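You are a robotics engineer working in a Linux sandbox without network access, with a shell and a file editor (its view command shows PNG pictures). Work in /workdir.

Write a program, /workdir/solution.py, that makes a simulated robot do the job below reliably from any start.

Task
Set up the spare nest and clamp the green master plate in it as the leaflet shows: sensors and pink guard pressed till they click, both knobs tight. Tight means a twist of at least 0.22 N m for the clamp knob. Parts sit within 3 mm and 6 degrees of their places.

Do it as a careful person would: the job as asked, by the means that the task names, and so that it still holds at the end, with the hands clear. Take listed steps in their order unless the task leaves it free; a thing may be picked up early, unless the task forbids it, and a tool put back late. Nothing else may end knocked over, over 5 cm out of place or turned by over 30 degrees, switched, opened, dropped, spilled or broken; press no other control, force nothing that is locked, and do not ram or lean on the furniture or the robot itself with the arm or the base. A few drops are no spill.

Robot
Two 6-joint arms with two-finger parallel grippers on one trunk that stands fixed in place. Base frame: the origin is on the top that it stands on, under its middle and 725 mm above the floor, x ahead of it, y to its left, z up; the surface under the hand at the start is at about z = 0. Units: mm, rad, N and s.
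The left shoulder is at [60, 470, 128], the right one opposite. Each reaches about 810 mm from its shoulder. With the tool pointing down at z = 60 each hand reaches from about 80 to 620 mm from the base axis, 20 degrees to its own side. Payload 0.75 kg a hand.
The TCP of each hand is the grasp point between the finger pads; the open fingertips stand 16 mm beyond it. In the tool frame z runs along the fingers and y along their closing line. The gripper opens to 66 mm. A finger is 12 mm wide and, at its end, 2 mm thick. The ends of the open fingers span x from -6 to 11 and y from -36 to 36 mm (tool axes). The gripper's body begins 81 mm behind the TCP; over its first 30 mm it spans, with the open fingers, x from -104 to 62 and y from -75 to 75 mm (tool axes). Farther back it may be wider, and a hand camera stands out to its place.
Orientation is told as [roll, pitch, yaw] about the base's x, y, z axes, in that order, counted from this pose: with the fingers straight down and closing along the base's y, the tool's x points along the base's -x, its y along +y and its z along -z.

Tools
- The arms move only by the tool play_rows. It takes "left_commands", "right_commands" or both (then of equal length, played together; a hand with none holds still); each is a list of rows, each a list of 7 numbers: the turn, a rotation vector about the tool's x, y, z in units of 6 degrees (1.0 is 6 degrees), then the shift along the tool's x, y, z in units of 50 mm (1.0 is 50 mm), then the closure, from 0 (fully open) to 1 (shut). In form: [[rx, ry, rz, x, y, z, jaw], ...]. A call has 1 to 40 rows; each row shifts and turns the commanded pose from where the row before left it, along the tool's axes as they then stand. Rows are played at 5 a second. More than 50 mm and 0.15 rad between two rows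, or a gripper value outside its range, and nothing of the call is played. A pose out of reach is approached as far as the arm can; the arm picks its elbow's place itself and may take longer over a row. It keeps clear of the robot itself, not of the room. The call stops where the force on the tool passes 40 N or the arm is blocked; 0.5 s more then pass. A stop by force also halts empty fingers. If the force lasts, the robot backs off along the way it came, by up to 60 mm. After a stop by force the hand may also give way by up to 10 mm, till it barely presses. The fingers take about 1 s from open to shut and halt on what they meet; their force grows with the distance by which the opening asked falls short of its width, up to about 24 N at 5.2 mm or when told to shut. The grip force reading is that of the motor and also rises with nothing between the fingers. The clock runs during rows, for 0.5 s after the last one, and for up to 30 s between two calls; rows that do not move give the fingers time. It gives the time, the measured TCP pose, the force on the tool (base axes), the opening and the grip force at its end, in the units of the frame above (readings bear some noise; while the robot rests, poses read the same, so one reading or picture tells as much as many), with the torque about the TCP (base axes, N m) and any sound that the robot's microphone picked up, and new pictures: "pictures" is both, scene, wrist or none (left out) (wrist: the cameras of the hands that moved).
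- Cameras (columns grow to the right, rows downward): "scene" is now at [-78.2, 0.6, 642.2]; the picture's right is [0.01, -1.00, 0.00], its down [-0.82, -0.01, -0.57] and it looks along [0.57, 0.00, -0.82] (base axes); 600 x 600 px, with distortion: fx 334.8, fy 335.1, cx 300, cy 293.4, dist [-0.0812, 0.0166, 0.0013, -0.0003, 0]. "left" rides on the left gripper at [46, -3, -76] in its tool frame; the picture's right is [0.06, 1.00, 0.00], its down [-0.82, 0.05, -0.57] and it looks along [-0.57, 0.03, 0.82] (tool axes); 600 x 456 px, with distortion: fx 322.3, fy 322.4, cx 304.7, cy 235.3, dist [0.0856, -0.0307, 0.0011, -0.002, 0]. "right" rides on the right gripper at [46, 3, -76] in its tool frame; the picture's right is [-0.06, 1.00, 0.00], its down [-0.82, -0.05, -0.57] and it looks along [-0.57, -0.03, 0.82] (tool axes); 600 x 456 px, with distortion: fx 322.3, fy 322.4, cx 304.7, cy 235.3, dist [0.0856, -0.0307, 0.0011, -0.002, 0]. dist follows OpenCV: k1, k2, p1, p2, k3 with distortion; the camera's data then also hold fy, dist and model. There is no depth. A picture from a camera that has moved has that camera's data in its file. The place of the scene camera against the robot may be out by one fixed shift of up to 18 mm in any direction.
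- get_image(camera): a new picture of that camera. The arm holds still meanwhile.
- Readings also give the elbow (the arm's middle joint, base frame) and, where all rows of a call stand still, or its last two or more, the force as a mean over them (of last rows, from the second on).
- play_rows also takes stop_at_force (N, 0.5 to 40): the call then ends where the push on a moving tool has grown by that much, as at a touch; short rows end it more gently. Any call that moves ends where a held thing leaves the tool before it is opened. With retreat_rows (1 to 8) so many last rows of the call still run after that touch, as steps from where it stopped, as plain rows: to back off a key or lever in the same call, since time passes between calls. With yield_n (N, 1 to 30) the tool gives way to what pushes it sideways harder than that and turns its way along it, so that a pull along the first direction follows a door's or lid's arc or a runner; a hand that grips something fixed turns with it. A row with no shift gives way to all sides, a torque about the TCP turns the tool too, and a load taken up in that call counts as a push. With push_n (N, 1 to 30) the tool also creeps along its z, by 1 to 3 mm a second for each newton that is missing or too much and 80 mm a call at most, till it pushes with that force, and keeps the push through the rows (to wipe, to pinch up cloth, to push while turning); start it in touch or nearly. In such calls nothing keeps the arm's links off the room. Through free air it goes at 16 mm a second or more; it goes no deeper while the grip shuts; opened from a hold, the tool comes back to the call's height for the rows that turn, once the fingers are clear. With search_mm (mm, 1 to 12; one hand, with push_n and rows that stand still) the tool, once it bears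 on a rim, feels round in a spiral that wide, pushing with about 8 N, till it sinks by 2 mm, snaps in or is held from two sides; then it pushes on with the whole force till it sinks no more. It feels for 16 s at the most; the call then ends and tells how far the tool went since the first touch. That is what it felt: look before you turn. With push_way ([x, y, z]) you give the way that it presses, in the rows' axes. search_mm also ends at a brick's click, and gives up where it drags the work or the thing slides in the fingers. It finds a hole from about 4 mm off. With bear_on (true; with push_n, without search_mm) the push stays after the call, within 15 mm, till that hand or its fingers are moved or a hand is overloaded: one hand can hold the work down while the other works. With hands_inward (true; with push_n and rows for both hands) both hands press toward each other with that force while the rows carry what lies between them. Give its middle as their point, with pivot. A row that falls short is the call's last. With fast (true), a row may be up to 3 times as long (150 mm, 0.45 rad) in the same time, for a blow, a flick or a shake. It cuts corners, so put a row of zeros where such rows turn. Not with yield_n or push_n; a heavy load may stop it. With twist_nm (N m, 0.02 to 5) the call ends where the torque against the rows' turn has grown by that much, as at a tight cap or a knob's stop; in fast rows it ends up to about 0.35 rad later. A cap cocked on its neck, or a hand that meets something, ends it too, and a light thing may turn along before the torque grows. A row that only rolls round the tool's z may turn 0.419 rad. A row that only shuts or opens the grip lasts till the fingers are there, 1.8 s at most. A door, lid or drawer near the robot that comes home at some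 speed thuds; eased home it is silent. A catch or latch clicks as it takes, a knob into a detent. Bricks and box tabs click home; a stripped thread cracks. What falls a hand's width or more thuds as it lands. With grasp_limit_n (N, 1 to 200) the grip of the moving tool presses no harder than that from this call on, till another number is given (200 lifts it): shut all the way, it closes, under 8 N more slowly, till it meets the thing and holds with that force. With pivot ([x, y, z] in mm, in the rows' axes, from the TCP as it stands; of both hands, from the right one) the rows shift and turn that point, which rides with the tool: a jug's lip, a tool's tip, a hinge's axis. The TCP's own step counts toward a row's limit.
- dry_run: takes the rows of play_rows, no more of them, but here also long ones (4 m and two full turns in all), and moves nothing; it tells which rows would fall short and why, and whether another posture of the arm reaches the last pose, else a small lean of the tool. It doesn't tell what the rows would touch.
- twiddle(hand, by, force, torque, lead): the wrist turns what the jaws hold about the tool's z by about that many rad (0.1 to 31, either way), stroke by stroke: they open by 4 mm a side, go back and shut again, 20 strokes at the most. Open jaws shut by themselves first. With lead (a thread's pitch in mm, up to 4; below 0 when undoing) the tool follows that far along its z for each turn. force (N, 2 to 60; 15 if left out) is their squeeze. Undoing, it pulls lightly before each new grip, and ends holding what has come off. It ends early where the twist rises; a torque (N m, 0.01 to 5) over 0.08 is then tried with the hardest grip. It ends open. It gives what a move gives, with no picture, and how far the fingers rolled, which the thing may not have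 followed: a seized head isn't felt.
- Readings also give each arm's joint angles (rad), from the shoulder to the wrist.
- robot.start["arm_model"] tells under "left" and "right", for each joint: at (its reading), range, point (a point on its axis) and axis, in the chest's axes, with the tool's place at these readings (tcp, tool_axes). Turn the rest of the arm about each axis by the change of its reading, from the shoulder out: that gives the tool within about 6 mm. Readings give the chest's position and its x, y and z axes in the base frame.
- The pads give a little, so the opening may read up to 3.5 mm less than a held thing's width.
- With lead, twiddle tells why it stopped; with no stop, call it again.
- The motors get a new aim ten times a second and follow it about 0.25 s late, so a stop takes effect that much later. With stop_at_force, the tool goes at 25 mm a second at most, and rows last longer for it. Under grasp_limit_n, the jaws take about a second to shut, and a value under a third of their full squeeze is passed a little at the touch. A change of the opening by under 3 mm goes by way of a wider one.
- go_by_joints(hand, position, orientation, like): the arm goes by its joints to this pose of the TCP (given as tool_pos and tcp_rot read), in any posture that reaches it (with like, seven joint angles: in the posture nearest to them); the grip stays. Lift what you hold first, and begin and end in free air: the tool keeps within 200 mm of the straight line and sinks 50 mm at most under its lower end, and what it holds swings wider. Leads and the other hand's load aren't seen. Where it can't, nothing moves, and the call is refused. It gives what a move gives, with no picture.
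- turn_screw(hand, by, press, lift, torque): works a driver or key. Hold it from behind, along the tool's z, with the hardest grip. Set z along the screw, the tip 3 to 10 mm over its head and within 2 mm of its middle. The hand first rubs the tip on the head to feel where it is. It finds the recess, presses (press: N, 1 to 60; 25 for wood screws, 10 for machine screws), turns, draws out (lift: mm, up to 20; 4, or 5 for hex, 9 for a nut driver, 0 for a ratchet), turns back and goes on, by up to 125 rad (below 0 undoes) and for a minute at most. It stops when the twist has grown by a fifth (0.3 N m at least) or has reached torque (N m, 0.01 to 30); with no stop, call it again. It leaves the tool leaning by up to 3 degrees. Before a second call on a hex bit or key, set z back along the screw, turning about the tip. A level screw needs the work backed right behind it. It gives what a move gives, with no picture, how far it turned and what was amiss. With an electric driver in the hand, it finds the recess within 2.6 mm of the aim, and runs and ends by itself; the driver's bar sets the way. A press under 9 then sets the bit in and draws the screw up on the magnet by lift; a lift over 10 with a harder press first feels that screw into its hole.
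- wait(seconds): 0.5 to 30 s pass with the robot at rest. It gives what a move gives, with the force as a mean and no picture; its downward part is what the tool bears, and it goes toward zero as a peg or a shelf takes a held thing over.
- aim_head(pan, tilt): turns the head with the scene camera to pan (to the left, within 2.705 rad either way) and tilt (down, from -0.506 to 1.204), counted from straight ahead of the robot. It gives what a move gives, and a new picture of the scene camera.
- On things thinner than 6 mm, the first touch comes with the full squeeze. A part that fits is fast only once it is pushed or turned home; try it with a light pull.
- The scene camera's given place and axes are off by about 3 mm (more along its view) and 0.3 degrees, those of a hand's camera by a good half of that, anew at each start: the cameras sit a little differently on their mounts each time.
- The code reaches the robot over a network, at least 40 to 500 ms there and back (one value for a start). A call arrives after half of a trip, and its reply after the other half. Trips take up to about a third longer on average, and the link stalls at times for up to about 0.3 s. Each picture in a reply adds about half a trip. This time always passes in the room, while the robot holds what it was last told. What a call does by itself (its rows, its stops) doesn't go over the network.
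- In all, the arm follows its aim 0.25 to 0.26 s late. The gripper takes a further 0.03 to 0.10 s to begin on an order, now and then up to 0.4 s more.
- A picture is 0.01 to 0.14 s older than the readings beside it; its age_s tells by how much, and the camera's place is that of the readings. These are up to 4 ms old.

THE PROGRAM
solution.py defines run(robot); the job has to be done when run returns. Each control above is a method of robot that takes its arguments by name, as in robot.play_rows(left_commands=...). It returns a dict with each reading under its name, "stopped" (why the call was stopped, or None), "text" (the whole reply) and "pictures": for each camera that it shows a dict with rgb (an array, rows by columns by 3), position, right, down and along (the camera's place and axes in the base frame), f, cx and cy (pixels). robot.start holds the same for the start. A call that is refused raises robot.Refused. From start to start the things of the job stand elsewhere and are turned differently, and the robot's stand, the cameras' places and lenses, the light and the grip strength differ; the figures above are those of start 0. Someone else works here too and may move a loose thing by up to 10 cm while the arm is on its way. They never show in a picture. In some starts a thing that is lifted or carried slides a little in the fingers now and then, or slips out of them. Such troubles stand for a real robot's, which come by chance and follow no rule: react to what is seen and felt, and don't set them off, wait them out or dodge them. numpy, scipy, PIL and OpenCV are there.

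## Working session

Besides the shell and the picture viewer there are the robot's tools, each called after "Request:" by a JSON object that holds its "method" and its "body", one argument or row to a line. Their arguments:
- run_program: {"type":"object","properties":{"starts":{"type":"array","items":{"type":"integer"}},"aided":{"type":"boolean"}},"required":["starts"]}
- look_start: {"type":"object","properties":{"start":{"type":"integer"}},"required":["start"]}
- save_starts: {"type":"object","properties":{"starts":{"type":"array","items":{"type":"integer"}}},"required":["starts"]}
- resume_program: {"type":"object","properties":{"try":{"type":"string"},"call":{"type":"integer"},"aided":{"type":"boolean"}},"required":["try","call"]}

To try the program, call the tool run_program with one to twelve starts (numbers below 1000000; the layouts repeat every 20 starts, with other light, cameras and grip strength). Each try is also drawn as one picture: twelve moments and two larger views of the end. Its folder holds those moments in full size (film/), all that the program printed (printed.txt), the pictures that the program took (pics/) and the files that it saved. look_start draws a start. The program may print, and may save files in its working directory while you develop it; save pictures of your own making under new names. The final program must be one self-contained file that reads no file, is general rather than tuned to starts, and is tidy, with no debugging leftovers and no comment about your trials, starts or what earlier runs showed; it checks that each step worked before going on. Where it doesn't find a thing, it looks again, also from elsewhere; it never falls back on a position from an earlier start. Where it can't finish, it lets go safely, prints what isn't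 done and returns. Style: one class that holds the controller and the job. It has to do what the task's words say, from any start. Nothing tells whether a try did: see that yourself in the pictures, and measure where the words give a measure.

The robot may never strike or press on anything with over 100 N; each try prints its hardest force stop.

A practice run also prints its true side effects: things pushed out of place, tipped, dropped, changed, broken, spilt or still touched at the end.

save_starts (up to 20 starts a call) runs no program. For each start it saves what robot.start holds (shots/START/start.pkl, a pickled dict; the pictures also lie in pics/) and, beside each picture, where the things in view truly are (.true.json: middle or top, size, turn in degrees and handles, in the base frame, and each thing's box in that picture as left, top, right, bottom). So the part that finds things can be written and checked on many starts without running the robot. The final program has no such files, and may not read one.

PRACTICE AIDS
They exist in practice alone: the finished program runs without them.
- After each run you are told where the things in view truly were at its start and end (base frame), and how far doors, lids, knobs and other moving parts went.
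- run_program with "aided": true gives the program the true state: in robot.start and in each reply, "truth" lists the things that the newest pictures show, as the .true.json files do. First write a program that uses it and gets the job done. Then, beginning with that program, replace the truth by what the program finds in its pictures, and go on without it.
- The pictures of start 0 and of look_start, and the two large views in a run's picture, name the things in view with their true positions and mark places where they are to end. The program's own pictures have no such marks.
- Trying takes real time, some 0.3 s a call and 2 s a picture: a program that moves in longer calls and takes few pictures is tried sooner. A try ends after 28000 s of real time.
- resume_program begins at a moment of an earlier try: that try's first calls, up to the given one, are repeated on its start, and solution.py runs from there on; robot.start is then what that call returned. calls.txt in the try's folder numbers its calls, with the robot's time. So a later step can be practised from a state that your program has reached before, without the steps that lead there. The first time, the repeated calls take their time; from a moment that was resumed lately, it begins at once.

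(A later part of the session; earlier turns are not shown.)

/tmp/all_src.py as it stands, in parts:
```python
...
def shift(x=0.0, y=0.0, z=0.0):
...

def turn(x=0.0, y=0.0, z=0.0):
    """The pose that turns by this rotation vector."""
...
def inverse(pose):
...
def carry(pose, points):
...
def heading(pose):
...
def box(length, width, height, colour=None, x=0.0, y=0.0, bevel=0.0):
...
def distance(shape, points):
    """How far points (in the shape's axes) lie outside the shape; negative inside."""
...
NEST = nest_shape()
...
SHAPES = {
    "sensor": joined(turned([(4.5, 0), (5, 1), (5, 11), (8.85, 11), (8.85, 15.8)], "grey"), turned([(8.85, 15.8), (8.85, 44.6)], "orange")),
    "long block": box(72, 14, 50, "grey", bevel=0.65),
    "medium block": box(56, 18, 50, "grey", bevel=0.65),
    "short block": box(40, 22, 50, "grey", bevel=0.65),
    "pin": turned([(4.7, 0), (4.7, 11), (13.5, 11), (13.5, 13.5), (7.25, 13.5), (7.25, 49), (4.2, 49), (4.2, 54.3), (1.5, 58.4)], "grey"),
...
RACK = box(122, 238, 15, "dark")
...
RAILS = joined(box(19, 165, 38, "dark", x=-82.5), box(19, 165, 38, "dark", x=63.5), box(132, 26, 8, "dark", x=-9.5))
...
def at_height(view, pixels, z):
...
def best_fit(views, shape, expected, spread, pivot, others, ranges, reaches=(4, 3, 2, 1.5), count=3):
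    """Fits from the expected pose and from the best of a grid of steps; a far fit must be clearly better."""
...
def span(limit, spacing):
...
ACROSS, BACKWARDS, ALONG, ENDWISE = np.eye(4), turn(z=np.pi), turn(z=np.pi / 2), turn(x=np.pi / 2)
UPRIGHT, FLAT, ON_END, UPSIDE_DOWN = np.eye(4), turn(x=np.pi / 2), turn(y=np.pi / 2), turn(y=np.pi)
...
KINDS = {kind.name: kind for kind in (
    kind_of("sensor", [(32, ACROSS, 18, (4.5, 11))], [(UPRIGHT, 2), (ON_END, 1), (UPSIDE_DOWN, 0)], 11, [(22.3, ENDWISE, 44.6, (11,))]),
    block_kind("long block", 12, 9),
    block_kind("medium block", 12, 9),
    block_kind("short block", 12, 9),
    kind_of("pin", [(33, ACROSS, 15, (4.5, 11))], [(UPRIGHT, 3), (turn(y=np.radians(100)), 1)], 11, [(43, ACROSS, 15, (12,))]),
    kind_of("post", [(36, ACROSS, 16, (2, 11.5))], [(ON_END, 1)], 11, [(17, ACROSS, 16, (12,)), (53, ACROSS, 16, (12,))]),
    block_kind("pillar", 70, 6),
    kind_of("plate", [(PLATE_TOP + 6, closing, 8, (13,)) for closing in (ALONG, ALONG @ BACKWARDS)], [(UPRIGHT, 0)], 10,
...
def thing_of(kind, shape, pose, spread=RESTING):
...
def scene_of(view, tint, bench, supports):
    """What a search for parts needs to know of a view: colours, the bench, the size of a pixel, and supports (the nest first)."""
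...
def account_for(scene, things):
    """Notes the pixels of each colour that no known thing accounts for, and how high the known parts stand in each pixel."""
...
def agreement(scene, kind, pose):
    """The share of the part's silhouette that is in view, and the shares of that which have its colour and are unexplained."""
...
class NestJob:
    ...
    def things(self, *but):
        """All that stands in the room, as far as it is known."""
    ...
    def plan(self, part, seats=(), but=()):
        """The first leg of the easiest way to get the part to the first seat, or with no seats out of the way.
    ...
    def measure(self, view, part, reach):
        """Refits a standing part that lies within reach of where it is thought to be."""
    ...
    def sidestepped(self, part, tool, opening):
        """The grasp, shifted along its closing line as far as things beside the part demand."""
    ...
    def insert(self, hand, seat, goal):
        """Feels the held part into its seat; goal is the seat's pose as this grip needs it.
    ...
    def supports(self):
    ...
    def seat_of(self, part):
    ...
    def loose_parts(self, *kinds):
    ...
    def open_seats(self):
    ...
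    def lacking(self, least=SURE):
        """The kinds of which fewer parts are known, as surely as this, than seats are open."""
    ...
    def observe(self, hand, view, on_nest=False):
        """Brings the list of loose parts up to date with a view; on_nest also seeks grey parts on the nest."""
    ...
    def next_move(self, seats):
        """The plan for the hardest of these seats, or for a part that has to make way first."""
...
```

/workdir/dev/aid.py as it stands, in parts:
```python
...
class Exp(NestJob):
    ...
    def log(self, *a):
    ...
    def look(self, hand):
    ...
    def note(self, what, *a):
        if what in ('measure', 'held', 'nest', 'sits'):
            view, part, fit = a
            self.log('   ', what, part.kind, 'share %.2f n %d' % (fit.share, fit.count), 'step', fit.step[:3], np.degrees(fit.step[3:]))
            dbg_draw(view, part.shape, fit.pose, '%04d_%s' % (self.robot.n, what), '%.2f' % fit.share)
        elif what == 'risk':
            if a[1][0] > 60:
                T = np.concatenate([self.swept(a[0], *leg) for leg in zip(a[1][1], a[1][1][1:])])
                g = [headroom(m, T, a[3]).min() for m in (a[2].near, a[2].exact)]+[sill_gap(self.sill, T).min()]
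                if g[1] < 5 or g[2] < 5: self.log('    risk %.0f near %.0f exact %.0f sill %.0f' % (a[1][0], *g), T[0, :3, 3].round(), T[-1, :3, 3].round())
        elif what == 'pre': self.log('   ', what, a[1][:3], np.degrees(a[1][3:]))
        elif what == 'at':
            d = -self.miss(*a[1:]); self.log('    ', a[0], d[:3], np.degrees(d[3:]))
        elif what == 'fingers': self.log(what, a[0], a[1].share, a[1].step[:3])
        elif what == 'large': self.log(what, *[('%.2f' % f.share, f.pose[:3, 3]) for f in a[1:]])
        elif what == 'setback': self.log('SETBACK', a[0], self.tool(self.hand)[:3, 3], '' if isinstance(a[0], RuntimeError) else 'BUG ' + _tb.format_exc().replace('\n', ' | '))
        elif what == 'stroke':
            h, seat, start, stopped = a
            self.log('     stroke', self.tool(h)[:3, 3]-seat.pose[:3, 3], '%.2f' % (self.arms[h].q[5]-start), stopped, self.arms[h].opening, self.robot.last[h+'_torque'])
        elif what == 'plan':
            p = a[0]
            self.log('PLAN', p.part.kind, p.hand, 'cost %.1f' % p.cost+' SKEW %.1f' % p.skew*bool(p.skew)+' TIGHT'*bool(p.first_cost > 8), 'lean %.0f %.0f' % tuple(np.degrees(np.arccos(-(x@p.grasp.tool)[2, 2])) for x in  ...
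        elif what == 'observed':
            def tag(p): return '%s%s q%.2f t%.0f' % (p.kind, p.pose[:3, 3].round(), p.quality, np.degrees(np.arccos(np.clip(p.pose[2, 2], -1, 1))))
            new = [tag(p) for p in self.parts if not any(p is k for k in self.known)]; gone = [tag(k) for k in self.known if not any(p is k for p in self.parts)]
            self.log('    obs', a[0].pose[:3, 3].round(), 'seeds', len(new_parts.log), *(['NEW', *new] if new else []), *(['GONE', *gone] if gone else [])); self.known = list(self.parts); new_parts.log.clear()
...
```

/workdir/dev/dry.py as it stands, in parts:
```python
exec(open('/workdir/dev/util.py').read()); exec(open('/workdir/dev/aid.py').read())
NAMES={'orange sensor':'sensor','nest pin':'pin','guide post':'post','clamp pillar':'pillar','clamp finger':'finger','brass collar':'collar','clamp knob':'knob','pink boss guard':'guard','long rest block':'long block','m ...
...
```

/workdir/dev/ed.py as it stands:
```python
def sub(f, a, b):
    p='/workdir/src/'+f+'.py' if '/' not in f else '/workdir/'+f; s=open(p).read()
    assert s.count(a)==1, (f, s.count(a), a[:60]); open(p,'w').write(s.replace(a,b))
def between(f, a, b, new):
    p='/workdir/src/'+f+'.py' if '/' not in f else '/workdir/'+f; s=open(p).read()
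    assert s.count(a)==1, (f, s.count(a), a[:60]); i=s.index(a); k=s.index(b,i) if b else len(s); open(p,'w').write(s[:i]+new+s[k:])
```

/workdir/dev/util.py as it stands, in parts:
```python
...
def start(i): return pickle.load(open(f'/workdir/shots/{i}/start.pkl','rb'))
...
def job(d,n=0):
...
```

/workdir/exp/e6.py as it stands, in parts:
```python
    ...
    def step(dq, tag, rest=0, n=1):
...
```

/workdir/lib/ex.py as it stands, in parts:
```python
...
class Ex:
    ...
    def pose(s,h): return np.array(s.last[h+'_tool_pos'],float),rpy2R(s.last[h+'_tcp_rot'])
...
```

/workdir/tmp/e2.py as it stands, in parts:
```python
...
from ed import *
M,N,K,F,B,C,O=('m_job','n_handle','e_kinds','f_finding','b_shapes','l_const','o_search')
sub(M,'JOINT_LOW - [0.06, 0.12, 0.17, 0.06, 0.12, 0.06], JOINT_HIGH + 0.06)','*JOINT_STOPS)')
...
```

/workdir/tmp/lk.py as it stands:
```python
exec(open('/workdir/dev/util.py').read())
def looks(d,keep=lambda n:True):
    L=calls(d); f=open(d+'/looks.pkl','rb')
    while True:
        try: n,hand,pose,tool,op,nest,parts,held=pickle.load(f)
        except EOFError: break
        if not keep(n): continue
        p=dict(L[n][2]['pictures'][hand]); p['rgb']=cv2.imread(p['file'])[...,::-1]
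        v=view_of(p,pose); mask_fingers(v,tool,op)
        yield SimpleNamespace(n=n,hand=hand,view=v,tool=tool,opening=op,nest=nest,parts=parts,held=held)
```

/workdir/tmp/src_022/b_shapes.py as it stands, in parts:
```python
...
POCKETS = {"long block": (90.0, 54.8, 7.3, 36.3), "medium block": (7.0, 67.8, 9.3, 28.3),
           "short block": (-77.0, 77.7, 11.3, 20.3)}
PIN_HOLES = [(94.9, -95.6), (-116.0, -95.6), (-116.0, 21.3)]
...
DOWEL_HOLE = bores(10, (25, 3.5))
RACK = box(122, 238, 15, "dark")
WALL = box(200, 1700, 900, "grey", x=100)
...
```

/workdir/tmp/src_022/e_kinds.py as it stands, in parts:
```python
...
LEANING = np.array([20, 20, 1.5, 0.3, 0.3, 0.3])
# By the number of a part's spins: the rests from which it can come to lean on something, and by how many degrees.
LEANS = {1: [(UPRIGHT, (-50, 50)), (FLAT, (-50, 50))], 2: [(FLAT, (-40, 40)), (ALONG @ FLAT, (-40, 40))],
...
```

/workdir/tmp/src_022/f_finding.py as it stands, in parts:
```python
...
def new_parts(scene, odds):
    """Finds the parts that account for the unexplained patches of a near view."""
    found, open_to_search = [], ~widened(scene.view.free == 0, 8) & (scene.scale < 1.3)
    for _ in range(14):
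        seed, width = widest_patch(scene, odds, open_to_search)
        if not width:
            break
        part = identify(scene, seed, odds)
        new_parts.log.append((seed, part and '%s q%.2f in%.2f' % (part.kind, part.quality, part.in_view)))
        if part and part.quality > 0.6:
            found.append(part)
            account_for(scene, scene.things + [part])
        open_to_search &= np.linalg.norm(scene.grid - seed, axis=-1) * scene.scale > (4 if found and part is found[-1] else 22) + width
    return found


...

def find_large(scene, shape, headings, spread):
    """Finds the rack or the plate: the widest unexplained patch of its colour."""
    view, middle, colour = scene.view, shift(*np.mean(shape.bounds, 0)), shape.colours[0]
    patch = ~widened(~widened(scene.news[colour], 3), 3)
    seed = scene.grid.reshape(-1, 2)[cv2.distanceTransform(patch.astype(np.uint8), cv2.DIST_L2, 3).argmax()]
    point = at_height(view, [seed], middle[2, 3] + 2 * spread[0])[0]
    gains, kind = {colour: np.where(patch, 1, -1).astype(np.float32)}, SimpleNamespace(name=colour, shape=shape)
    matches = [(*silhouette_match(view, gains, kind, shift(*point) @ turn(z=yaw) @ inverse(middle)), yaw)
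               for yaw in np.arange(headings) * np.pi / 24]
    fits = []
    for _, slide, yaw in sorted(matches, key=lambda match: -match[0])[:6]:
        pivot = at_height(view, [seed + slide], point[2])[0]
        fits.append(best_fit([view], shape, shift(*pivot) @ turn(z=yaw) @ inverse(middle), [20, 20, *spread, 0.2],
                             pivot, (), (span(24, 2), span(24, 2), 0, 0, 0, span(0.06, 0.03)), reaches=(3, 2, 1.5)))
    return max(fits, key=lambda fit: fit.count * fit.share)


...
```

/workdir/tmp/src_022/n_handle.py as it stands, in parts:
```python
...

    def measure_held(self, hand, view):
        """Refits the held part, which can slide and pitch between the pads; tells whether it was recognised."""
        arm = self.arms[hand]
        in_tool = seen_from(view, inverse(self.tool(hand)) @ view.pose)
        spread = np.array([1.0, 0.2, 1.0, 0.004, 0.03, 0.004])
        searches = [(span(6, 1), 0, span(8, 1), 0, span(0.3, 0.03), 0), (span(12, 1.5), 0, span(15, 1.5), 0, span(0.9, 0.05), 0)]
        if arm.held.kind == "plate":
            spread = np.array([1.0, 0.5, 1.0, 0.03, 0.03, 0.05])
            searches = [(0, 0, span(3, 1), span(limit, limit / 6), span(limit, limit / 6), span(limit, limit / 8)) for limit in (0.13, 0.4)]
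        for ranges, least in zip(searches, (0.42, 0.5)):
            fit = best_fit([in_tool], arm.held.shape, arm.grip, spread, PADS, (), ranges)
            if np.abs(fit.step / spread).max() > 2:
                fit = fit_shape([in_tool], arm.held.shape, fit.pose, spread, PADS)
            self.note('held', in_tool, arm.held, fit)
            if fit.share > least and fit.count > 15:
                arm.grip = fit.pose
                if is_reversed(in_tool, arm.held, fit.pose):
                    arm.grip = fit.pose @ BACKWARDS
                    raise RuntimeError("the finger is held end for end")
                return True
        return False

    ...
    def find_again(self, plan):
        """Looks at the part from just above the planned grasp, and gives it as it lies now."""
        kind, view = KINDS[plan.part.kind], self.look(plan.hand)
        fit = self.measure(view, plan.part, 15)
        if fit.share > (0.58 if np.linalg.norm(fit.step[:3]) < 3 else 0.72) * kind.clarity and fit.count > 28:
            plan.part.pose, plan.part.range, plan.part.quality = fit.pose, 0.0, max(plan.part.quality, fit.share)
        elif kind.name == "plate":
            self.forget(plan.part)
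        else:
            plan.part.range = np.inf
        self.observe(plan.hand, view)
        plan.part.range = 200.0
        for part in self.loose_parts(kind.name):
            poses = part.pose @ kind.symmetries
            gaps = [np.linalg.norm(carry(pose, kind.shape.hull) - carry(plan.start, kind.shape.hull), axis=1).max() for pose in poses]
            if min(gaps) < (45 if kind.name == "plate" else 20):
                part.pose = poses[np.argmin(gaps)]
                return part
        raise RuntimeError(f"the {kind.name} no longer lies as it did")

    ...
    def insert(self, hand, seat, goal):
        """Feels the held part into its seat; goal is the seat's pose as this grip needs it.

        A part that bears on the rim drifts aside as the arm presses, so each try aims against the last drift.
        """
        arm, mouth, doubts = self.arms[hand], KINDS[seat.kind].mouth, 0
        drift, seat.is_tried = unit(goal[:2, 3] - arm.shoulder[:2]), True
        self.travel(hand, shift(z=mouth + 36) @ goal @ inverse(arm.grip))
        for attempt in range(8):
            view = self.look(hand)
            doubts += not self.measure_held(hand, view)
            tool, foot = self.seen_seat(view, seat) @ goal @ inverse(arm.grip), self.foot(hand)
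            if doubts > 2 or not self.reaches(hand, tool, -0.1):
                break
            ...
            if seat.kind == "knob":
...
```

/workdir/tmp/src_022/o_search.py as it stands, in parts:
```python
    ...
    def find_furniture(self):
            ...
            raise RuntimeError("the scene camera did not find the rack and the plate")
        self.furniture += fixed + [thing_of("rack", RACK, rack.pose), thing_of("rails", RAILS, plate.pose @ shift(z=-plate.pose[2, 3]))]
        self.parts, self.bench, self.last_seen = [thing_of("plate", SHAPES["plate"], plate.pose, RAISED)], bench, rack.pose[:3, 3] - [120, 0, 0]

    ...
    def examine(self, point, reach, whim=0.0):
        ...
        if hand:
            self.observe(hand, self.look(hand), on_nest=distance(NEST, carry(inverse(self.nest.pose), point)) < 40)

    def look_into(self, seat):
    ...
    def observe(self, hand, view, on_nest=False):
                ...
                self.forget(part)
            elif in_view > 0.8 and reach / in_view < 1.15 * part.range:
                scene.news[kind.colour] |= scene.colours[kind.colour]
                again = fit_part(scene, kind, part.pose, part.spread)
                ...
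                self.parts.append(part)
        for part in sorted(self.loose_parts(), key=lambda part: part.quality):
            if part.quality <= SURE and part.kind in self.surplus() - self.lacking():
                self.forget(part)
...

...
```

View /workdir/tmp/a.png

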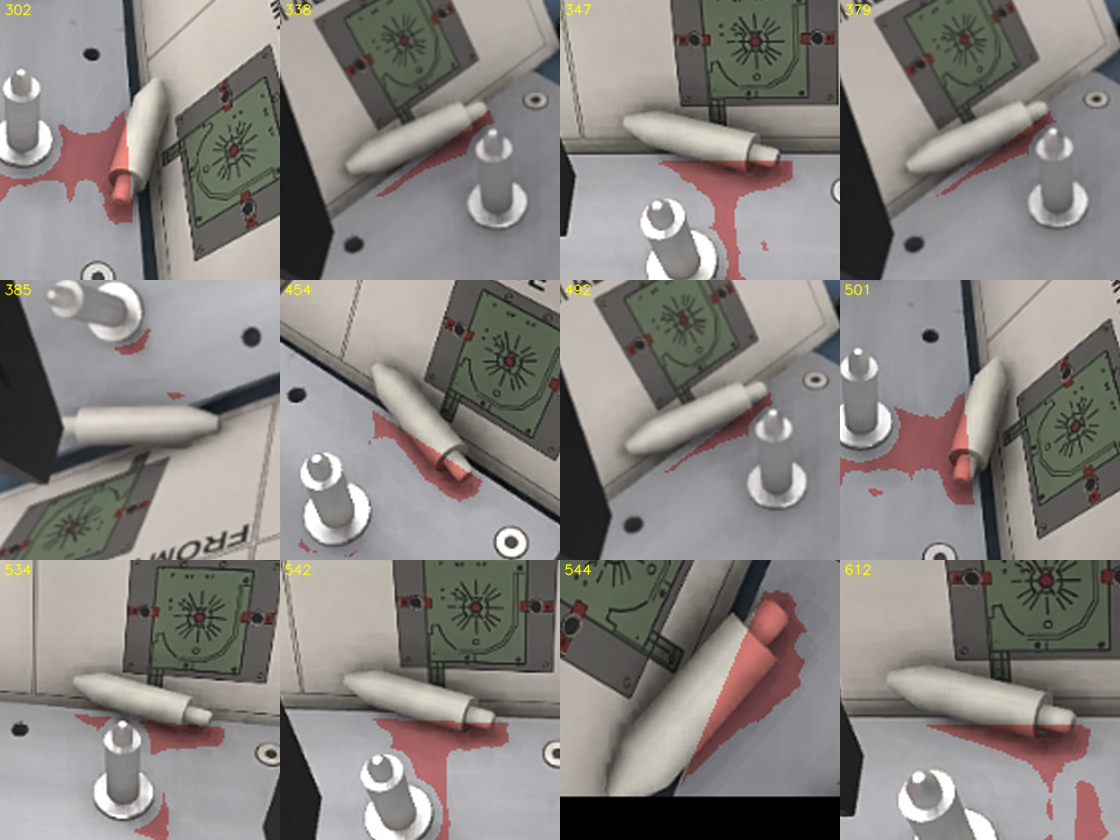

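```bash
cd /workdir && export OMP_NUM_THREADS=1 && python - <<'E'
import sys; sys.path.insert(0,'/workdir/dev')
from ed import *
sub('b_shapes','RACK = box(122, 238, 15, "dark")','RACK = box(118, 234.5, 15.5, "dark")')
sub('n_handle','''    def measure_held(self, hand, view):''','''    def measure_rack(self, view):
        """Refits the rack in a near view, which places it better than the scene camera does."""
        rack = next(thing for thing in self.furniture if thing.kind == "rack")
        fit = best_fit([view], RACK, rack.pose, [5, 5, 0.1, 1e-3, 1e-3, 0.01], rack.pose[:3, 3], self.things(rack),
                       (span(8, 2), span(8, 2), 0, 0, 0, 0), count=2)
        self.note('rack', view, rack, fit)
        if fit.share > 0.65 and fit.count > 30:
            rack.pose = fit.pose

    def measure_held(self, hand, view):''')
sub('n_handle','''        fit = self.measure(view, plan.part, 15)
''','''        self.measure_rack(view)
        fit = self.measure(view, plan.part, 15)
''')
sub('o_search','''            self.observe(hand, self.look(hand), on_nest=distance(NEST, carry(inverse(self.nest.pose), point)) < 40)
''','''            view = self.look(hand)
            self.measure_rack(view)
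            self.observe(hand, view, on_nest=distance(NEST, carry(inverse(self.nest.pose), point)) < 40)
''')
sub('o_search','''        self.furniture += fixed + [thing_of("rack", RACK, rack.pose), thing_of("rails", RAILS, plate.pose @ shift(z=-plate.pose[2, 3]))]
''','''        self.furniture += fixed + [thing_of(name, shape, fit.pose @ shift(z=-fit.pose[2, 3]))
                                   for name, shape, fit in (("rack", RACK, rack), ("rails", RAILS, plate))]
''')
sub('dev/aid.py','''        elif what == 'risk':''','''        elif what == 'rack':
            if a[2].share > 0.65 and a[2].count > 30 and np.abs(a[2].step[:2]).max() > 3: self.log('    rack %.2f %d' % (a[2].share, a[2].count), a[2].step[:2], a[2].pose[:2, 3].round())
        elif what == 'risk':''')
E
cat > tmp/r4.py <<'E'
exec(open('/workdir/tmp/lk.py').read())
for run in sys.argv[1:]:
    j=job(run,40)
    r=[t for t in j.furniture if t.kind=='rack'][0]; r.pose[2,3]=0; p0=r.pose[:2,3].copy()
    obs=[int(l.split()[0]) for l in open(f'/workdir/runs/{run}/notes.txt') if ' obs ' in l]
    T=[]; t=time.time()
    for l in looks('/workdir/runs/'+run,lambda n:n in obs and n<600):
        j.parts=[thing_of(k_,SHAPES[k_],p) for k_,p in l.parts]
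        b=r.pose; j.measure_rack(l.view)
        if r.pose is not b: T.append([*(r.pose[:2,3]-p0),(np.degrees(heading(r.pose))+90)%180-90])
    T=np.array(T); print(run,len(T),'first',T[0],'mean',T.mean(0),'min',T.min(0),'max',T.max(0),'%.2f s'%((time.time()-t)/len([n for n in obs if n<600])))
E
timeout 500 python tmp/r4.py $(ls runs | grep 022_)
```

```text
022_start140 15 first [0.61 0.06 0.  ] mean [ 0.78 -1.64  0.03] min [-2.77 -5.55 -0.25] max [4.12 0.06 0.29] 0.06 s
022_start142 13 first [-1.55 -2.43 -0.19] mean [-1.48 -2.08 -0.14] min [-3.33 -2.91 -0.41] max [ 0.34 -0.15  0.17] 0.08 s
022_start143 44 first [-2.04 -2.84  0.14] mean [-1.62 -2.52  0.02] min [-3.73 -8.03 -0.14] max [ 4.37 -0.58  0.18] 0.07 s
022_start144 21 first [-3.56 -1.57  0.12] mean [-3.13 -0.81  0.18] min [-5.24 -1.66 -0.08] max [-1.33  0.46  0.42] 0.06 s
022_start149 16 first [-1.59 -1.07 -0.09] mean [-0.94 -1.3  -0.01] min [-2.03 -3.89 -0.09] max [0.96 0.36 0.06] 0.05 s
022_start151 21 first [-3.18 -4.03  0.49] mean [-3.56 -2.03  0.55] min [-10.19  -7.18   0.16] max [3.29 2.96 1.05] 0.07 s
022_start152 23 first [-0.8   0.52  0.03] mean [-0.84 -0.74  0.13] min [-6.86 -8.26 -0.29] max [3.91 3.89 0.45] 0.06 s
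022_start154 10 first [-2.25  0.25  0.24] mean [-1.55 -0.81  0.34] min [-4.85 -3.66  0.08] max [3.31 1.78 0.8 ] 0.05 s
022_start155 39 first [-1.97 -0.48  0.22] mean [-1.64 -1.58  0.22] min [-3.   -4.85 -0.07] max [3.35 0.52 0.45] 0.04 s
022_start156 24 first [-2.18 -2.61  0.4 ] mean [-2.37 -2.02  0.18] min [-5.84 -8.24 -0.02] max [ 0.88 -0.61  0.4 ] 0.08 s
022_start158 16 first [ 3.16  2.44 -0.88] mean [ 4.37  0.73 -0.37] min [ 0.73 -3.96 -0.88] max [9.49 5.71 0.16] 0.06 s
022_start159 28 first [-2.71 -5.81  0.37] mean [-2.12 -3.42  0.03] min [-6.88 -7.91 -0.2 ] max [-0.24 -0.88  0.37] 0.06 s
```

```bash
cd /workdir && export OMP_NUM_THREADS=1 && python - <<'E'
import sys; sys.path.insert(0,'/workdir/dev')
from ed import *
sub('n_handle','''        if fit.share > 0.65 and fit.count > 30:
            rack.pose''','''        if fit.share > 0.65 and fit.count > 30 and distance(RACK, carry(inverse(rack.pose), view.pose[:3, 3])) < 320:
            rack.pose''')
E
timeout 500 python tmp/r4.py $(ls runs | grep 022_) 
cat > tmp/r5.py <<'E'
exec(open('/workdir/tmp/lk.py').read())
run='022_start159'
obs=[int(l.split()[0]) for l in open(f'/workdir/runs/{run}/notes.txt') if ' obs ' in l]
j=job(run,660); r=[t for t in j.furniture if t.kind=='rack'][0]; r.pose[2,3]=0
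for l in looks('/workdir/runs/'+run,lambda n:n in obs and 655<n<720):
    j.measure_rack(l.view); j.observe(l.hand,l.view)
    C=j.loose_parts('collar'); s=''
    if C:
        seats=next(filter(None, ([seat for seat in step if not seat.part] for step in j.steps))); p=j.next_move(seats); T=p.start@p.grasp.tool
        s='%s %s first %.1f'%(p.part.kind,p.hand,p.first_cost)+str(T[:3,1])+str(T[:3,2])
        try: j.sidestepped(p.part,T,34)
        except RuntimeError as e: s+=str(e)
    print(l.n,l.view.pose[:3,3].round(),r.pose[:2,3].round(),[(p.pose[:3,3].round(),round(p.quality,2)) for p in C],s)
E
timeout 300 python tmp/r5.py
```

```text
022_start140 11 first [0.61 0.06 0.  ] mean [ 1.24 -1.36 -0.01] min [-0.94 -3.25 -0.25] max [4.13 0.06 0.27] 0.05 s
022_start142 8 first [-1.55 -2.43 -0.19] mean [-2.02 -2.3  -0.13] min [-3.32 -2.8  -0.26] max [-0.5  -1.65  0.02] 0.05 s
022_start143 16 first [-2.04 -2.84  0.14] mean [-2.25 -2.34  0.05] min [-3.41 -3.35 -0.05] max [-0.92 -1.18  0.17] 0.06 s
022_start144 16 first [-3.56 -1.57  0.12] mean [-3.26 -0.89  0.17] min [-5.25 -1.66 -0.08] max [-1.33 -0.05  0.31] 0.05 s
022_start149 13 first [-1.59 -1.07 -0.09] mean [-1.16 -1.11 -0.01] min [-2.06 -1.67 -0.09] max [-0.42 -0.62  0.06] 0.05 s
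022_start151 16 first [-3.18 -4.03  0.49] mean [-4.01 -2.26  0.59] min [-10.2   -7.21   0.22] max [-1.82  1.72  1.05] 0.06 s
022_start152 20 first [-0.8   0.52  0.03] mean [-0.34 -0.71  0.11] min [-3.25 -8.26 -0.28] max [3.9  3.36 0.46] 0.05 s
022_start154 7 first [-2.25  0.25  0.24] mean [-1.44 -0.1   0.22] min [-2.25 -2.28  0.08] max [-0.97  2.06  0.3 ] 0.05 s
022_start155 21 first [-1.97 -0.48  0.22] mean [-2.01 -0.93  0.21] min [-2.73 -2.61 -0.07] max [-1.11  0.57  0.3 ] 0.04 s
022_start156 13 first [-2.18 -2.61  0.4 ] mean [-2.19 -1.69  0.25] min [-4.23 -2.64  0.07] max [-0.33 -0.57  0.42] 0.06 s
022_start158 13 first [ 3.16  2.44 -0.88] mean [ 4.62  1.06 -0.39] min [ 1.43 -3.98 -0.88] max [9.52 5.71 0.16] 0.06 s
022_start159 27 first [-2.71 -5.81  0.37] mean [-2.14 -3.47  0.03] min [-6.88 -7.91 -0.2 ] max [-0.24 -0.88  0.37] 0.06 s
657 [ 520. -122.  157.] [ 497. -271.] [(array([ 518., -143.,   -0.]), 0.94)] collar right first 30.0[ 0.97 -0.25  0.  ][ 0.08  0.33 -0.94]
664 [ 417. -201.  260.] [ 499. -272.] [(array([ 518., -143.,   -0.]), 0.94)] collar right first 23.0[ 0.97 -0.25  0.  ][ 0.08  0.33 -0.94]
668 [ 270. -112.  263.] [ 500. -270.] [(array([ 518., -143.,   -0.]), 0.94)] collar right first 30.0[ 0.97 -0.25  0.  ][ 0.08  0.33 -0.94]
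670 [ 508. -180.  149.] [ 500. -270.] [(array([ 518., -143.,   -0.]), 0.94)] collar right first 30.0[ 0.97 -0.23  0.  ][ 0.08  0.33 -0.94]
677 [ 418. -203.  261.] [ 498. -272.] [(array([ 518., -143.,   -0.]), 0.94)] collar right first 23.0[ 0.97 -0.23  0.  ][ 0.08  0.33 -0.94]
681 [ 269. -111.  262.] [ 500. -270.] [(array([ 518., -143.,   -0.]), 0.94)] collar right first 30.0[ 0.97 -0.23  0.  ][ 0.08  0.33 -0.94]
683 [ 515. -141.  163.] [ 498. -271.] [(array([ 517., -143.,   -0.]), 0.94)] collar right first 29.4[ 0.85  0.53 -0.  ][ 0.18 -0.29 -0.94]
690 [ 414. -203.  259.] [ 498. -273.] [(array([ 517., -143.,   -0.]), 0.94)] collar right first 26.3[ 0.96  0.3  -0.  ][ 0.1  -0.33 -0.94]
694 [ 270. -112.  262.] [ 500. -270.] [(array([ 517., -143.,   -0.]), 0.94)] collar right first 37.4[ 0.98 -0.22 -0.  ][ 0.06  0.25 -0.97]
696 [ 518. -132.  162.] [ 497. -271.] [(array([ 518., -143.,   -0.]), 0.94)] collar right first 29.4[ 0.84  0.54 -0.  ][ 0.19 -0.29 -0.94]
703 [ 416. -204.  259.] [ 498. -272.] [(array([ 518., -143.,   -0.]), 0.94)] collar right first 29.4[ 0.84  0.54 -0.  ][ 0.19 -0.29 -0.94]
707 [ 270. -112.  262.] [ 501. -270.] [(array([ 518., -143.,   -0.]), 0.94)] collar right first 36.5[-0.98  0.21  0.  ][ 0.05  0.25 -0.97]
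709 [ 516. -130.  160.] [ 497. -271.] [(array([ 517., -143.,   -0.]), 0.94)] collar right first 29.7[ 0.9  -0.44  0.  ][ 0.08  0.16 -0.98]
716 [ 413. -204.  259.] [ 498. -273.] [(array([ 517., -143.,   -0.]), 0.94)] collar right first 26.3[ 0.95  0.32 -0.  ][ 0.11 -0.32 -0.94]
```

```bash
cd /workdir && export OMP_NUM_THREADS=1 && cat > tmp/r6.py <<'E'
exec(open('/workdir/tmp/lk.py').read())
def by_edges(scene, kind, pose, ranges):
    middle = carry(pose, kind.middle)
    others = [thing for thing in scene.things if distance(thing.shape, carry(inverse(thing.pose), middle)) < 80 and thing.kind!='leaflet']
    fit = best_fit([scene.view], kind.shape, pose, [20,20,6,.3,.3,.3], middle, others, ranges, count=6)
    return fit
run='022_start155'
obs=[int(l.split()[0]) for l in open(f'/workdir/runs/{run}/notes.txt') if ' obs ' in l]
kind=KINDS['post']; k=0
for l in looks('/workdir/runs/'+run,lambda n:n in obs and 295<n<560):
    j=job(run,l.n)
    scene = scene_of(l.view, j.arms[l.hand].tint, j.bench, j.supports()); account_for(scene,j.things())
    out=[]; t=time.time()
    for y, side in product(span(150, 50), (-1, 1)):
        pose = j.nest.pose @ shift(148, y, 23) @ turn(x=side * np.pi / 2) @ shift(*-kind.middle)
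        if agreement(scene,kind,pose)[0]<0.8 or np.linalg.norm(pose[:3,3]-l.view.pose[:3,3])>330: continue
        f=by_edges(scene,kind,pose,(span(10,2),span(26,2),0,0,0,span(0.4,0.1)))
        out.append((round(f.share,2),f.count,carry(inverse(j.nest.pose)@f.pose,kind.middle).round().tolist(),f.pose[:3,2].round(2).tolist()))
    out.sort(key=lambda o:-o[0])
    if out: print(l.n,len(out),'%.1f'%(time.time()-t),out[:2])
run='022_start143'; kind=KINDS['short block']
obs=[int(l.split()[0]) for l in open(f'/workdir/runs/{run}/notes.txt') if ' obs ' in l or 'sits short' in l]
for l in looks('/workdir/runs/'+run,lambda n:n in obs and 154<n<250):
    j=job(run,l.n); j.parts=[p for p in j.parts if p.kind!='short block']
    scene = scene_of(l.view, j.arms[l.hand].tint, j.bench, j.supports()); account_for(scene,j.things())
    pose=[s for s in j.steps[1] if s.kind=='short block'][0].pose
    if agreement(scene,kind,pose)[0]<0.6 or np.linalg.norm(pose[:3,3]-l.view.pose[:3,3])>330: continue
    out=[]; t=time.time()
    for a in span(0.5,0.25):
        p=shift(z=12*abs(a))@pose@turn(y=a)
        f=by_edges(scene,kind,p,(span(2,2),span(8,2),span(4,2),span(0.12,0.06),0,0))
        out.append((round(f.share,2),f.count,(carry(inverse(pose)@f.pose,kind.middle)-kind.middle).round().tolist(),f.pose[:3,2].round(2).tolist()))
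    out.sort(key=lambda o:-o[0]*o[1]); print(l.n,'%.1f'%(time.time()-t),out[:2])
E
timeout 500 python tmp/r6.py
```

```text
302 6 0.7 [(0.88, 98, [147.0, -95.0, 23.0], [0.3, 0.95, -0.04]), (0.79, 67, [147.0, -96.0, 23.0], [-0.3, -0.95, 0.07])]
338 5 0.5 [(0.78, 64, [149.0, -98.0, 22.0], [0.3, 0.95, -0.06]), (0.55, 46, [156.0, 39.0, 21.0], [-0.2, -0.97, -0.11])]
340 5 0.5 [(0.63, 53, [154.0, 95.0, 30.0], [-0.08, -0.99, 0.12]), (0.52, 58, [149.0, 1.0, 23.0], [0.05, -1.0, -0.06])]
347 4 0.5 [(0.95, 104, [149.0, -96.0, 21.0], [0.29, 0.96, -0.04]), (0.72, 61, [150.0, -96.0, 19.0], [-0.27, -0.96, 0.02])]
357 2 0.2 [(0.42, 39, [151.0, 150.0, 22.0], [0.04, 0.99, -0.11]), (0.4, 36, [150.0, 150.0, 23.0], [-0.04, -1.0, -0.01])]
379 5 0.5 [(0.95, 74, [150.0, -100.0, 21.0], [0.3, 0.95, -0.06]), (0.56, 64, [151.0, -99.0, 21.0], [-0.32, -0.95, 0.07])]
381 5 0.5 [(0.62, 50, [154.0, 95.0, 29.0], [-0.09, -0.99, 0.13]), (0.48, 54, [149.0, 1.0, 23.0], [0.02, -1.0, -0.04])]
385 6 0.6 [(0.66, 54, [148.0, -100.0, 22.0], [0.28, 0.96, 0.01]), (0.6, 68, [154.0, -90.0, 19.0], [-0.03, -0.99, 0.13])]
390 4 0.4 [(0.54, 59, [154.0, 47.0, 17.0], [0.15, 0.99, -0.06]), (0.53, 59, [152.0, 28.0, 21.0], [0.02, 1.0, -0.02])]
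395 7 0.8 [(0.6, 49, [155.0, 32.0, 23.0], [-0.01, 1.0, 0.05]), (0.51, 57, [155.0, 6.0, 22.0], [0.01, -1.0, -0.06])]
397 1 0.1 [(0.65, 60, [149.0, 97.0, 33.0], [-0.13, -0.98, 0.15])]
419 1 0.1 [(0.44, 49, [148.0, 148.0, 21.0], [-0.01, -1.0, -0.04])]
454 7 0.8 [(0.95, 106, [147.0, -95.0, 21.0], [0.3, 0.95, -0.05]), (0.76, 67, [148.0, -95.0, 20.0], [-0.29, -0.96, 0.03])]
486 1 0.1 [(0.58, 66, [148.0, 150.0, 25.0], [0.02, -1.0, -0.03])]
492 5 0.5 [(0.81, 66, [151.0, -99.0, 21.0], [0.3, 0.95, -0.05]), (0.52, 44, [154.0, 38.0, 25.0], [-0.12, -0.97, -0.19])]
494 5 0.5 [(0.6, 50, [154.0, 95.0, 29.0], [-0.07, -0.99, 0.11]), (0.51, 57, [150.0, -3.0, 22.0], [-0.0, -1.0, 0.02])]
496 4 0.5 [(0.7, 65, [155.0, 177.0, 26.0], [-0.12, -0.99, 0.12]), (0.59, 55, [151.0, 174.0, 21.0], [0.06, 0.99, -0.08])]
501 6 0.7 [(0.87, 97, [147.0, -95.0, 23.0], [0.3, 0.95, -0.04]), (0.71, 60, [147.0, -96.0, 23.0], [-0.3, -0.95, 0.09])]
532 1 0.1 [(0.93, 100, [149.0, -96.0, 22.0], [0.3, 0.95, -0.05])]
534 4 0.5 [(0.8, 88, [151.0, -96.0, 20.0], [0.29, 0.96, -0.03]), (0.69, 61, [149.0, -97.0, 22.0], [-0.3, -0.95, 0.03])]
537 5 0.5 [(0.55, 46, [154.0, 91.0, 29.0], [0.05, -1.0, -0.03]), (0.53, 44, [154.0, 56.0, 24.0], [-0.16, -0.98, -0.16])]
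542 4 0.4 [(0.89, 97, [150.0, -96.0, 20.0], [0.29, 0.96, -0.03]), (0.69, 61, [148.0, -97.0, 21.0], [-0.26, -0.97, -0.02])]
544 4 0.4 [(0.94, 76, [147.0, -96.0, 22.0], [0.3, 0.96, -0.03]), (0.82, 54, [159.0, -141.0, 14.0], [-0.0, 1.0, -0.04])]
547 8 0.9 [(0.72, 81, [148.0, -105.0, 20.0], [-0.28, -0.96, 0.02]), (0.53, 47, [153.0, 24.0, 25.0], [0.0, 1.0, -0.07])]
555 6 0.7 [(0.55, 48, [153.0, 142.0, 21.0], [0.01, -1.0, -0.06]), (0.47, 54, [153.0, 142.0, 24.0], [0.0, 1.0, -0.06])]
155 0.2 [(0.76, 41, [-1.0, 1.0, 7.0], [-0.0, 0.33, 0.95]), (0.85, 35, [-2.0, 2.0, 4.0], [0.02, 0.49, 0.87])]
157 0.3 [(0.71, 55, [3.0, 0.0, 6.0], [-0.0, 0.36, 0.93]), (0.71, 55, [3.0, 0.0, 6.0], [-0.0, 0.36, 0.93])]
159 0.3 [(0.78, 60, [3.0, 0.0, 6.0], [-0.0, 0.36, 0.93]), (0.78, 60, [3.0, 0.0, 6.0], [-0.0, 0.36, 0.93])]
205 0.3 [(0.87, 48, [3.0, -1.0, 2.0], [-0.05, 0.28, 0.96]), (0.78, 50, [4.0, -1.0, 1.0], [-0.05, 0.2, 0.98])]
207 0.3 [(0.88, 56, [4.0, -0.0, 2.0], [-0.05, 0.2, 0.98]), (0.89, 49, [1.0, -0.0, 3.0], [-0.04, 0.36, 0.93])]
209 0.3 [(0.86, 36, [4.0, -1.0, 7.0], [-0.02, 0.36, 0.93]), (0.86, 36, [4.0, -1.0, 7.0], [-0.02, 0.36, 0.93])]
217 0.3 [(0.88, 30, [2.0, 0.0, 4.0], [-0.01, 0.39, 0.92]), (0.88, 29, [2.0, 0.0, 4.0], [-0.02, 0.39, 0.92])]
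219 0.3 [(0.95, 53, [1.0, 1.0, 3.0], [0.06, 0.37, 0.93]), (0.95, 53, [1.0, 1.0, 3.0], [0.06, 0.37, 0.93])]
221 0.3 [(0.99, 75, [2.0, 0.0, 6.0], [-0.0, 0.38, 0.93]), (0.99, 75, [2.0, 0.0, 6.0], [-0.0, 0.38, 0.93])]
223 0.3 [(0.89, 41, [3.0, -2.0, 6.0], [-0.04, 0.37, 0.93]), (0.89, 40, [3.0, -2.0, 6.0], [-0.05, 0.37, 0.93])]
233 0.3 [(0.99, 79, [1.0, 1.0, 9.0], [0.01, 0.35, 0.94]), (0.99, 79, [1.0, 1.0, 9.0], [0.01, 0.35, 0.94])]
237 0.3 [(0.83, 50, [1.0, 2.0, 0.0], [0.06, 0.4, 0.91]), (0.88, 45, [6.0, 2.0, -2.0], [0.05, 0.09, 1.0])]
243 0.3 [(0.93, 52, [1.0, 1.0, 3.0], [0.03, 0.37, 0.93]), (0.93, 52, [1.0, 1.0, 3.0], [0.03, 0.37, 0.93])]
245 0.2 [(0.92, 48, [3.0, 2.0, 1.0], [0.03, 0.21, 0.98]), (0.78, 43, [7.0, -1.0, 6.0], [-0.03, 0.17, 0.98])]
247 0.2 [(0.95, 40, [3.0, -0.0, 6.0], [-0.02, 0.37, 0.93]), (0.93, 39, [3.0, -0.0, 6.0], [-0.02, 0.36, 0.93])]
```

```bash
cd /workdir && export OMP_NUM_THREADS=1 && python - <<'E'
import sys; sys.path.insert(0,'/workdir/dev')
from ed import *
sub('f_finding','''def find_large(scene''','''def hidden_parts(scene, kind, seat):
    """Seeks a grey part by its edges alone where its colour hides it: rolled against the leaflet, or leaning in its pocket."""
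    if kind.is_round:
        guesses = [scene.supports[0].pose @ shift(148, along, 23) @ turn(x=side * np.pi / 2) @ shift(*-kind.middle)
                   for along, side in product(span(150, 50), (-1, 1))]
        ranges = span(10, 2), span(26, 2), 0, 0, 0, span(0.4, 0.1)
    else:
        guesses = [shift(z=12 * abs(tilt)) @ seat @ turn(y=tilt) for tilt in span(0.5, 0.25)]
        ranges = span(2, 2), span(8, 2), span(4, 2), span(0.12, 0.06), 0, 0
    others = [thing for thing in scene.things if thing.kind != "leaflet"]
    fits = [best_fit([scene.view], kind.shape, pose, WEDGED, carry(pose, kind.middle), others, ranges, count=6)
            for pose in guesses if agreement(scene, kind, pose)[0] > 0.8 and np.linalg.norm(pose[:3, 3] - scene.view.pose[:3, 3]) < 330]
    fits.sort(key=lambda fit: -fit.count * fit.share)
    return [thing_of(kind.name, kind.shape, fit.pose, WEDGED) for fit in fits[:1] if fit.share > 0.97 * kind.clarity and fit.count > 50]


def find_large(scene''')
sub('e_kinds','''# By the number of a part's spins''','''WEDGED = np.array([20, 20, 6, 0.3, 0.3, 0.3])
# By the number of a part's spins''')
sub('o_search','''        for part in sorted(self.loose_parts(), key=lambda part: part.quality):
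''','''        for seat in self.open_seats() if on_nest else ():
            if seat.is_tried and KINDS[seat.kind].colour == "grey" and seat.kind in self.lacking():
                self.parts += hidden_parts(scene, KINDS[seat.kind], seat.pose)
        for part in sorted(self.loose_parts(), key=lambda part: part.quality):
''')
sub('o_search','''            elif in_view > 0.8 and reach / in_view < 1.15 * part.range:
''','''            elif in_view > 0.8 and reach / in_view < 1.15 * part.range and (part.spread is not WEDGED or np.isinf(part.range)):
''')
E
cat > tmp/r5.py <<'E'
exec(open('/workdir/tmp/lk.py').read())
for run,name,n0,n1 in (('022_start155','post',298,560),('022_start143','short block',206,300)):
  obs=[int(l.split()[0]) for l in open(f'/workdir/runs/{run}/notes.txt') if ' obs ' in l]
  for l in looks('/workdir/runs/'+run,lambda n:n in obs and n0<n<n1):
    j=job(run,n0+5); j.parts=[p for p in j.parts if p.kind!=name or j.seat_of(p) or p.pose[1,3]<-150]
    for s in j.open_seats(): s.is_tried|=s.kind==name
    if distance(NEST,carry(inverse(j.nest.pose),at_height(l.view,[[300,170]],0)[0]))>40: continue
    t=time.time(); j.observe(l.hand,l.view,True); t=time.time()-t
    C=[p for p in j.loose_parts(name) if p.pose[1,3]>-150]; s=''
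    if C:
        seats=[s for s in j.open_seats() if s.kind==name]; p=j.plan(C[0],seats[:1]); T=p.start@p.grasp.tool
        s='%s %s first %.1f'%(p.part.kind,p.hand,p.first_cost)+str(T[:3,1])+str(T[:3,2])
        try: j.sidestepped(p.part,T,p.grasp.width+12)
        except RuntimeError as e: s+=str(e)
    print(l.n,'%.1fs'%t,[(carry(p.pose,KINDS[name].middle).round(),round(p.quality,2)) for p in C],s)
E
timeout 500 python tmp/r5.py
```

```text
302 2.5s [(array([533., -48.,  23.]), 1.0)] post right first 41.6[ 0.92 -0.28  0.27][ 0.33  0.21 -0.92]something is in the way of the post
336 1.2s [] 
338 3.6s [] 
340 5.1s [] 
342 0.5s [] 
347 2.4s [(array([535., -49.,  21.]), 1.0)] post right first inf[-0.01 -0.04 -1.  ][ 0.29  0.96 -0.04]something is in the way of the post
377 0.7s [] 
379 2.0s [(array([537., -53.,  21.]), 1.0)] post right first inf[-0.01 -0.06 -1.  ][ 0.3   0.95 -0.06]something is in the way of the post
381 4.8s [] 
383 1.0s [] 
390 3.2s [] 
397 1.6s [] 
402 1.7s [] 
409 1.0s [] 
454 2.8s [(array([534., -49.,  21.]), 1.0)] post right first inf[-0.01 -0.05 -1.  ][ 0.3   0.95 -0.05]something is in the way of the post
490 1.2s [] 
492 3.5s [] 
494 5.0s [(array([436., 266.,  67.]), np.float64(0.61))] post left first 0.4[ 0.13  0.99 -0.  ][ 0.25 -0.04 -0.97]
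496 4.2s [] 
501 2.5s [(array([534., -48.,  23.]), 1.0)] post right first 41.6[ 0.92 -0.28  0.26][ 0.33  0.22 -0.92]something is in the way of the post
532 2.5s [(array([535., -49.,  22.]), 1.0)] post right first inf[-0.01 -0.05 -1.  ][ 0.3   0.95 -0.05]something is in the way of the post
534 3.2s [] 
537 3.1s [] 
539 1.3s [] 
542 2.4s [(array([536., -49.,  20.]), 1.0)] post right first inf[-0.01 -0.03 -1.  ][ 0.29  0.96 -0.03]something is in the way of the post
547 6.3s [] 
552 1.1s [] 
209 1.3s [] 
213 1.3s [] 
215 0.8s [] 
217 3.6s [] 
219 3.0s [(array([316., 130.,  32.]), 1.0)] short block left first 0.2[ 1.   -0.03 -0.06][-0.06 -0.12 -0.99]
223 1.5s [] 
227 1.0s [] 
229 1.1s [] 
231 2.8s [] 
233 3.0s [(array([316., 129.,  38.]), 1.0)] short block left first 0.2[ 1.    0.01 -0.01][-0.01 -0.18 -0.98]
235 2.6s [] 
237 1.7s [] 
239 2.7s [] 
241 1.1s [(array([318., 144.,  41.]), np.float64(0.68))] short block left first 0.1[ 1.   -0.04  0.  ][ 0.  0. -1.]
243 3.2s [(array([316., 130.,  32.]), 1.0)] short block left first 0.3[ 1.   -0.01 -0.03][-0.03 -0.2  -0.98]
247 0.7s [] 
251 1.2s [] 
253 1.3s [] 
255 2.6s [] 
257 3.2s [(array([316., 130.,  31.]), 1.0)] short block left first 0.2[ 1.   -0.02 -0.05][-0.06 -0.11 -0.99]
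261 2.6s [] 
265 0.9s [] 
268 0.8s [] 
271 3.8s [] 
273 3.4s [(array([316., 126.,  40.]), 1.0)] short block left first 0.3[ 1.   -0.02 -0.01][-0.02 -0.22 -0.98]
275 1.9s [] 
277 3.2s [(array([318., 132.,  31.]), 1.0)] short block left first 0.3[ 1.    0.01 -0.02][-0.02 -0.21 -0.98]
280 2.7s [(array([317., 116.,  36.]), np.float64(0.62))] short block left first 2.5[0.96 0.29 0.  ][ 0.21 -0.68 -0.71]
283 3.6s [] 
287 2.2s [(array([318., 130.,  35.]), 1.0)] short block left first 0.3[ 1.    0.02 -0.02][-0.02 -0.2  -0.98]
293 0.6s [] 
295 0.1s [] 
298 2.7s [] 
```

```bash
cd /workdir && export OMP_NUM_THREADS=1 && python - <<'E'
import sys; sys.path.insert(0,'/workdir/dev')
from ed import *
sub('e_kinds','''[(ON_END, 1)], 11, [(17, ACROSS, 16, (12,)), (53, ACROSS, 16, (12,))]),''','''[(ON_END, 1)], 11,
            [(4, ACROSS, 7.4, (13,)), (17, ACROSS, 16, (13,)), (53, ACROSS, 16, (13,))]),''')
E
sed -i "s/,('022_start143','short block',206,300))/,)/; s/n in obs and n0<n<n1/n in (302,347,379,454,501,532,542)/" tmp/r5.py; timeout 500 python tmp/r5.py; timeout 400 python tmp/t4.py /workdir/src > tmp/o_new.txt; diff tmp/o_old.txt tmp/o_new.txt
```

```text
302 3.0s [(array([533., -48.,  23.]), 1.0)] post right first 6.1[-0.92  0.28 -0.27][ 0.33  0.21 -0.92]
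347 2.7s [(array([535., -49.,  21.]), 1.0)] post right first 22.9[ 0.93 -0.27  0.26][ 0.33  0.22 -0.92]
379 2.3s [(array([537., -53.,  21.]), 1.0)] post right first 22.9[ 0.92 -0.27  0.27][ 0.33  0.2  -0.92]
454 3.1s [(array([534., -49.,  21.]), 1.0)] post right first 14.1[-0.92  0.28 -0.27][ 0.29  0.04 -0.96]
501 2.9s [(array([534., -48.,  23.]), 1.0)] post right first 6.1[-0.92  0.28 -0.26][ 0.33  0.22 -0.92]
532 2.9s [(array([535., -49.,  22.]), 1.0)] post right first 6.3[ 0.92 -0.28  0.26][ 0.33  0.21 -0.92]
542 2.8s [(array([536., -49.,  20.]), 1.0)] post right first inf[-0.01 -0.03 -1.  ][ 0.29  0.96 -0.03]something is in the way of the post
35c35
< 020_start101 sensor [ 446. -130.   26.] 0.9 t7
---
> 020_start101 sensor [ 453. -125.   16.] 0.9 t6
110c110
< 020_start105 sensor [ 472. -143.   17.] 0.9 t5
---
> 020_start105 sensor [ 473. -142.   15.] 0.9 t5
```

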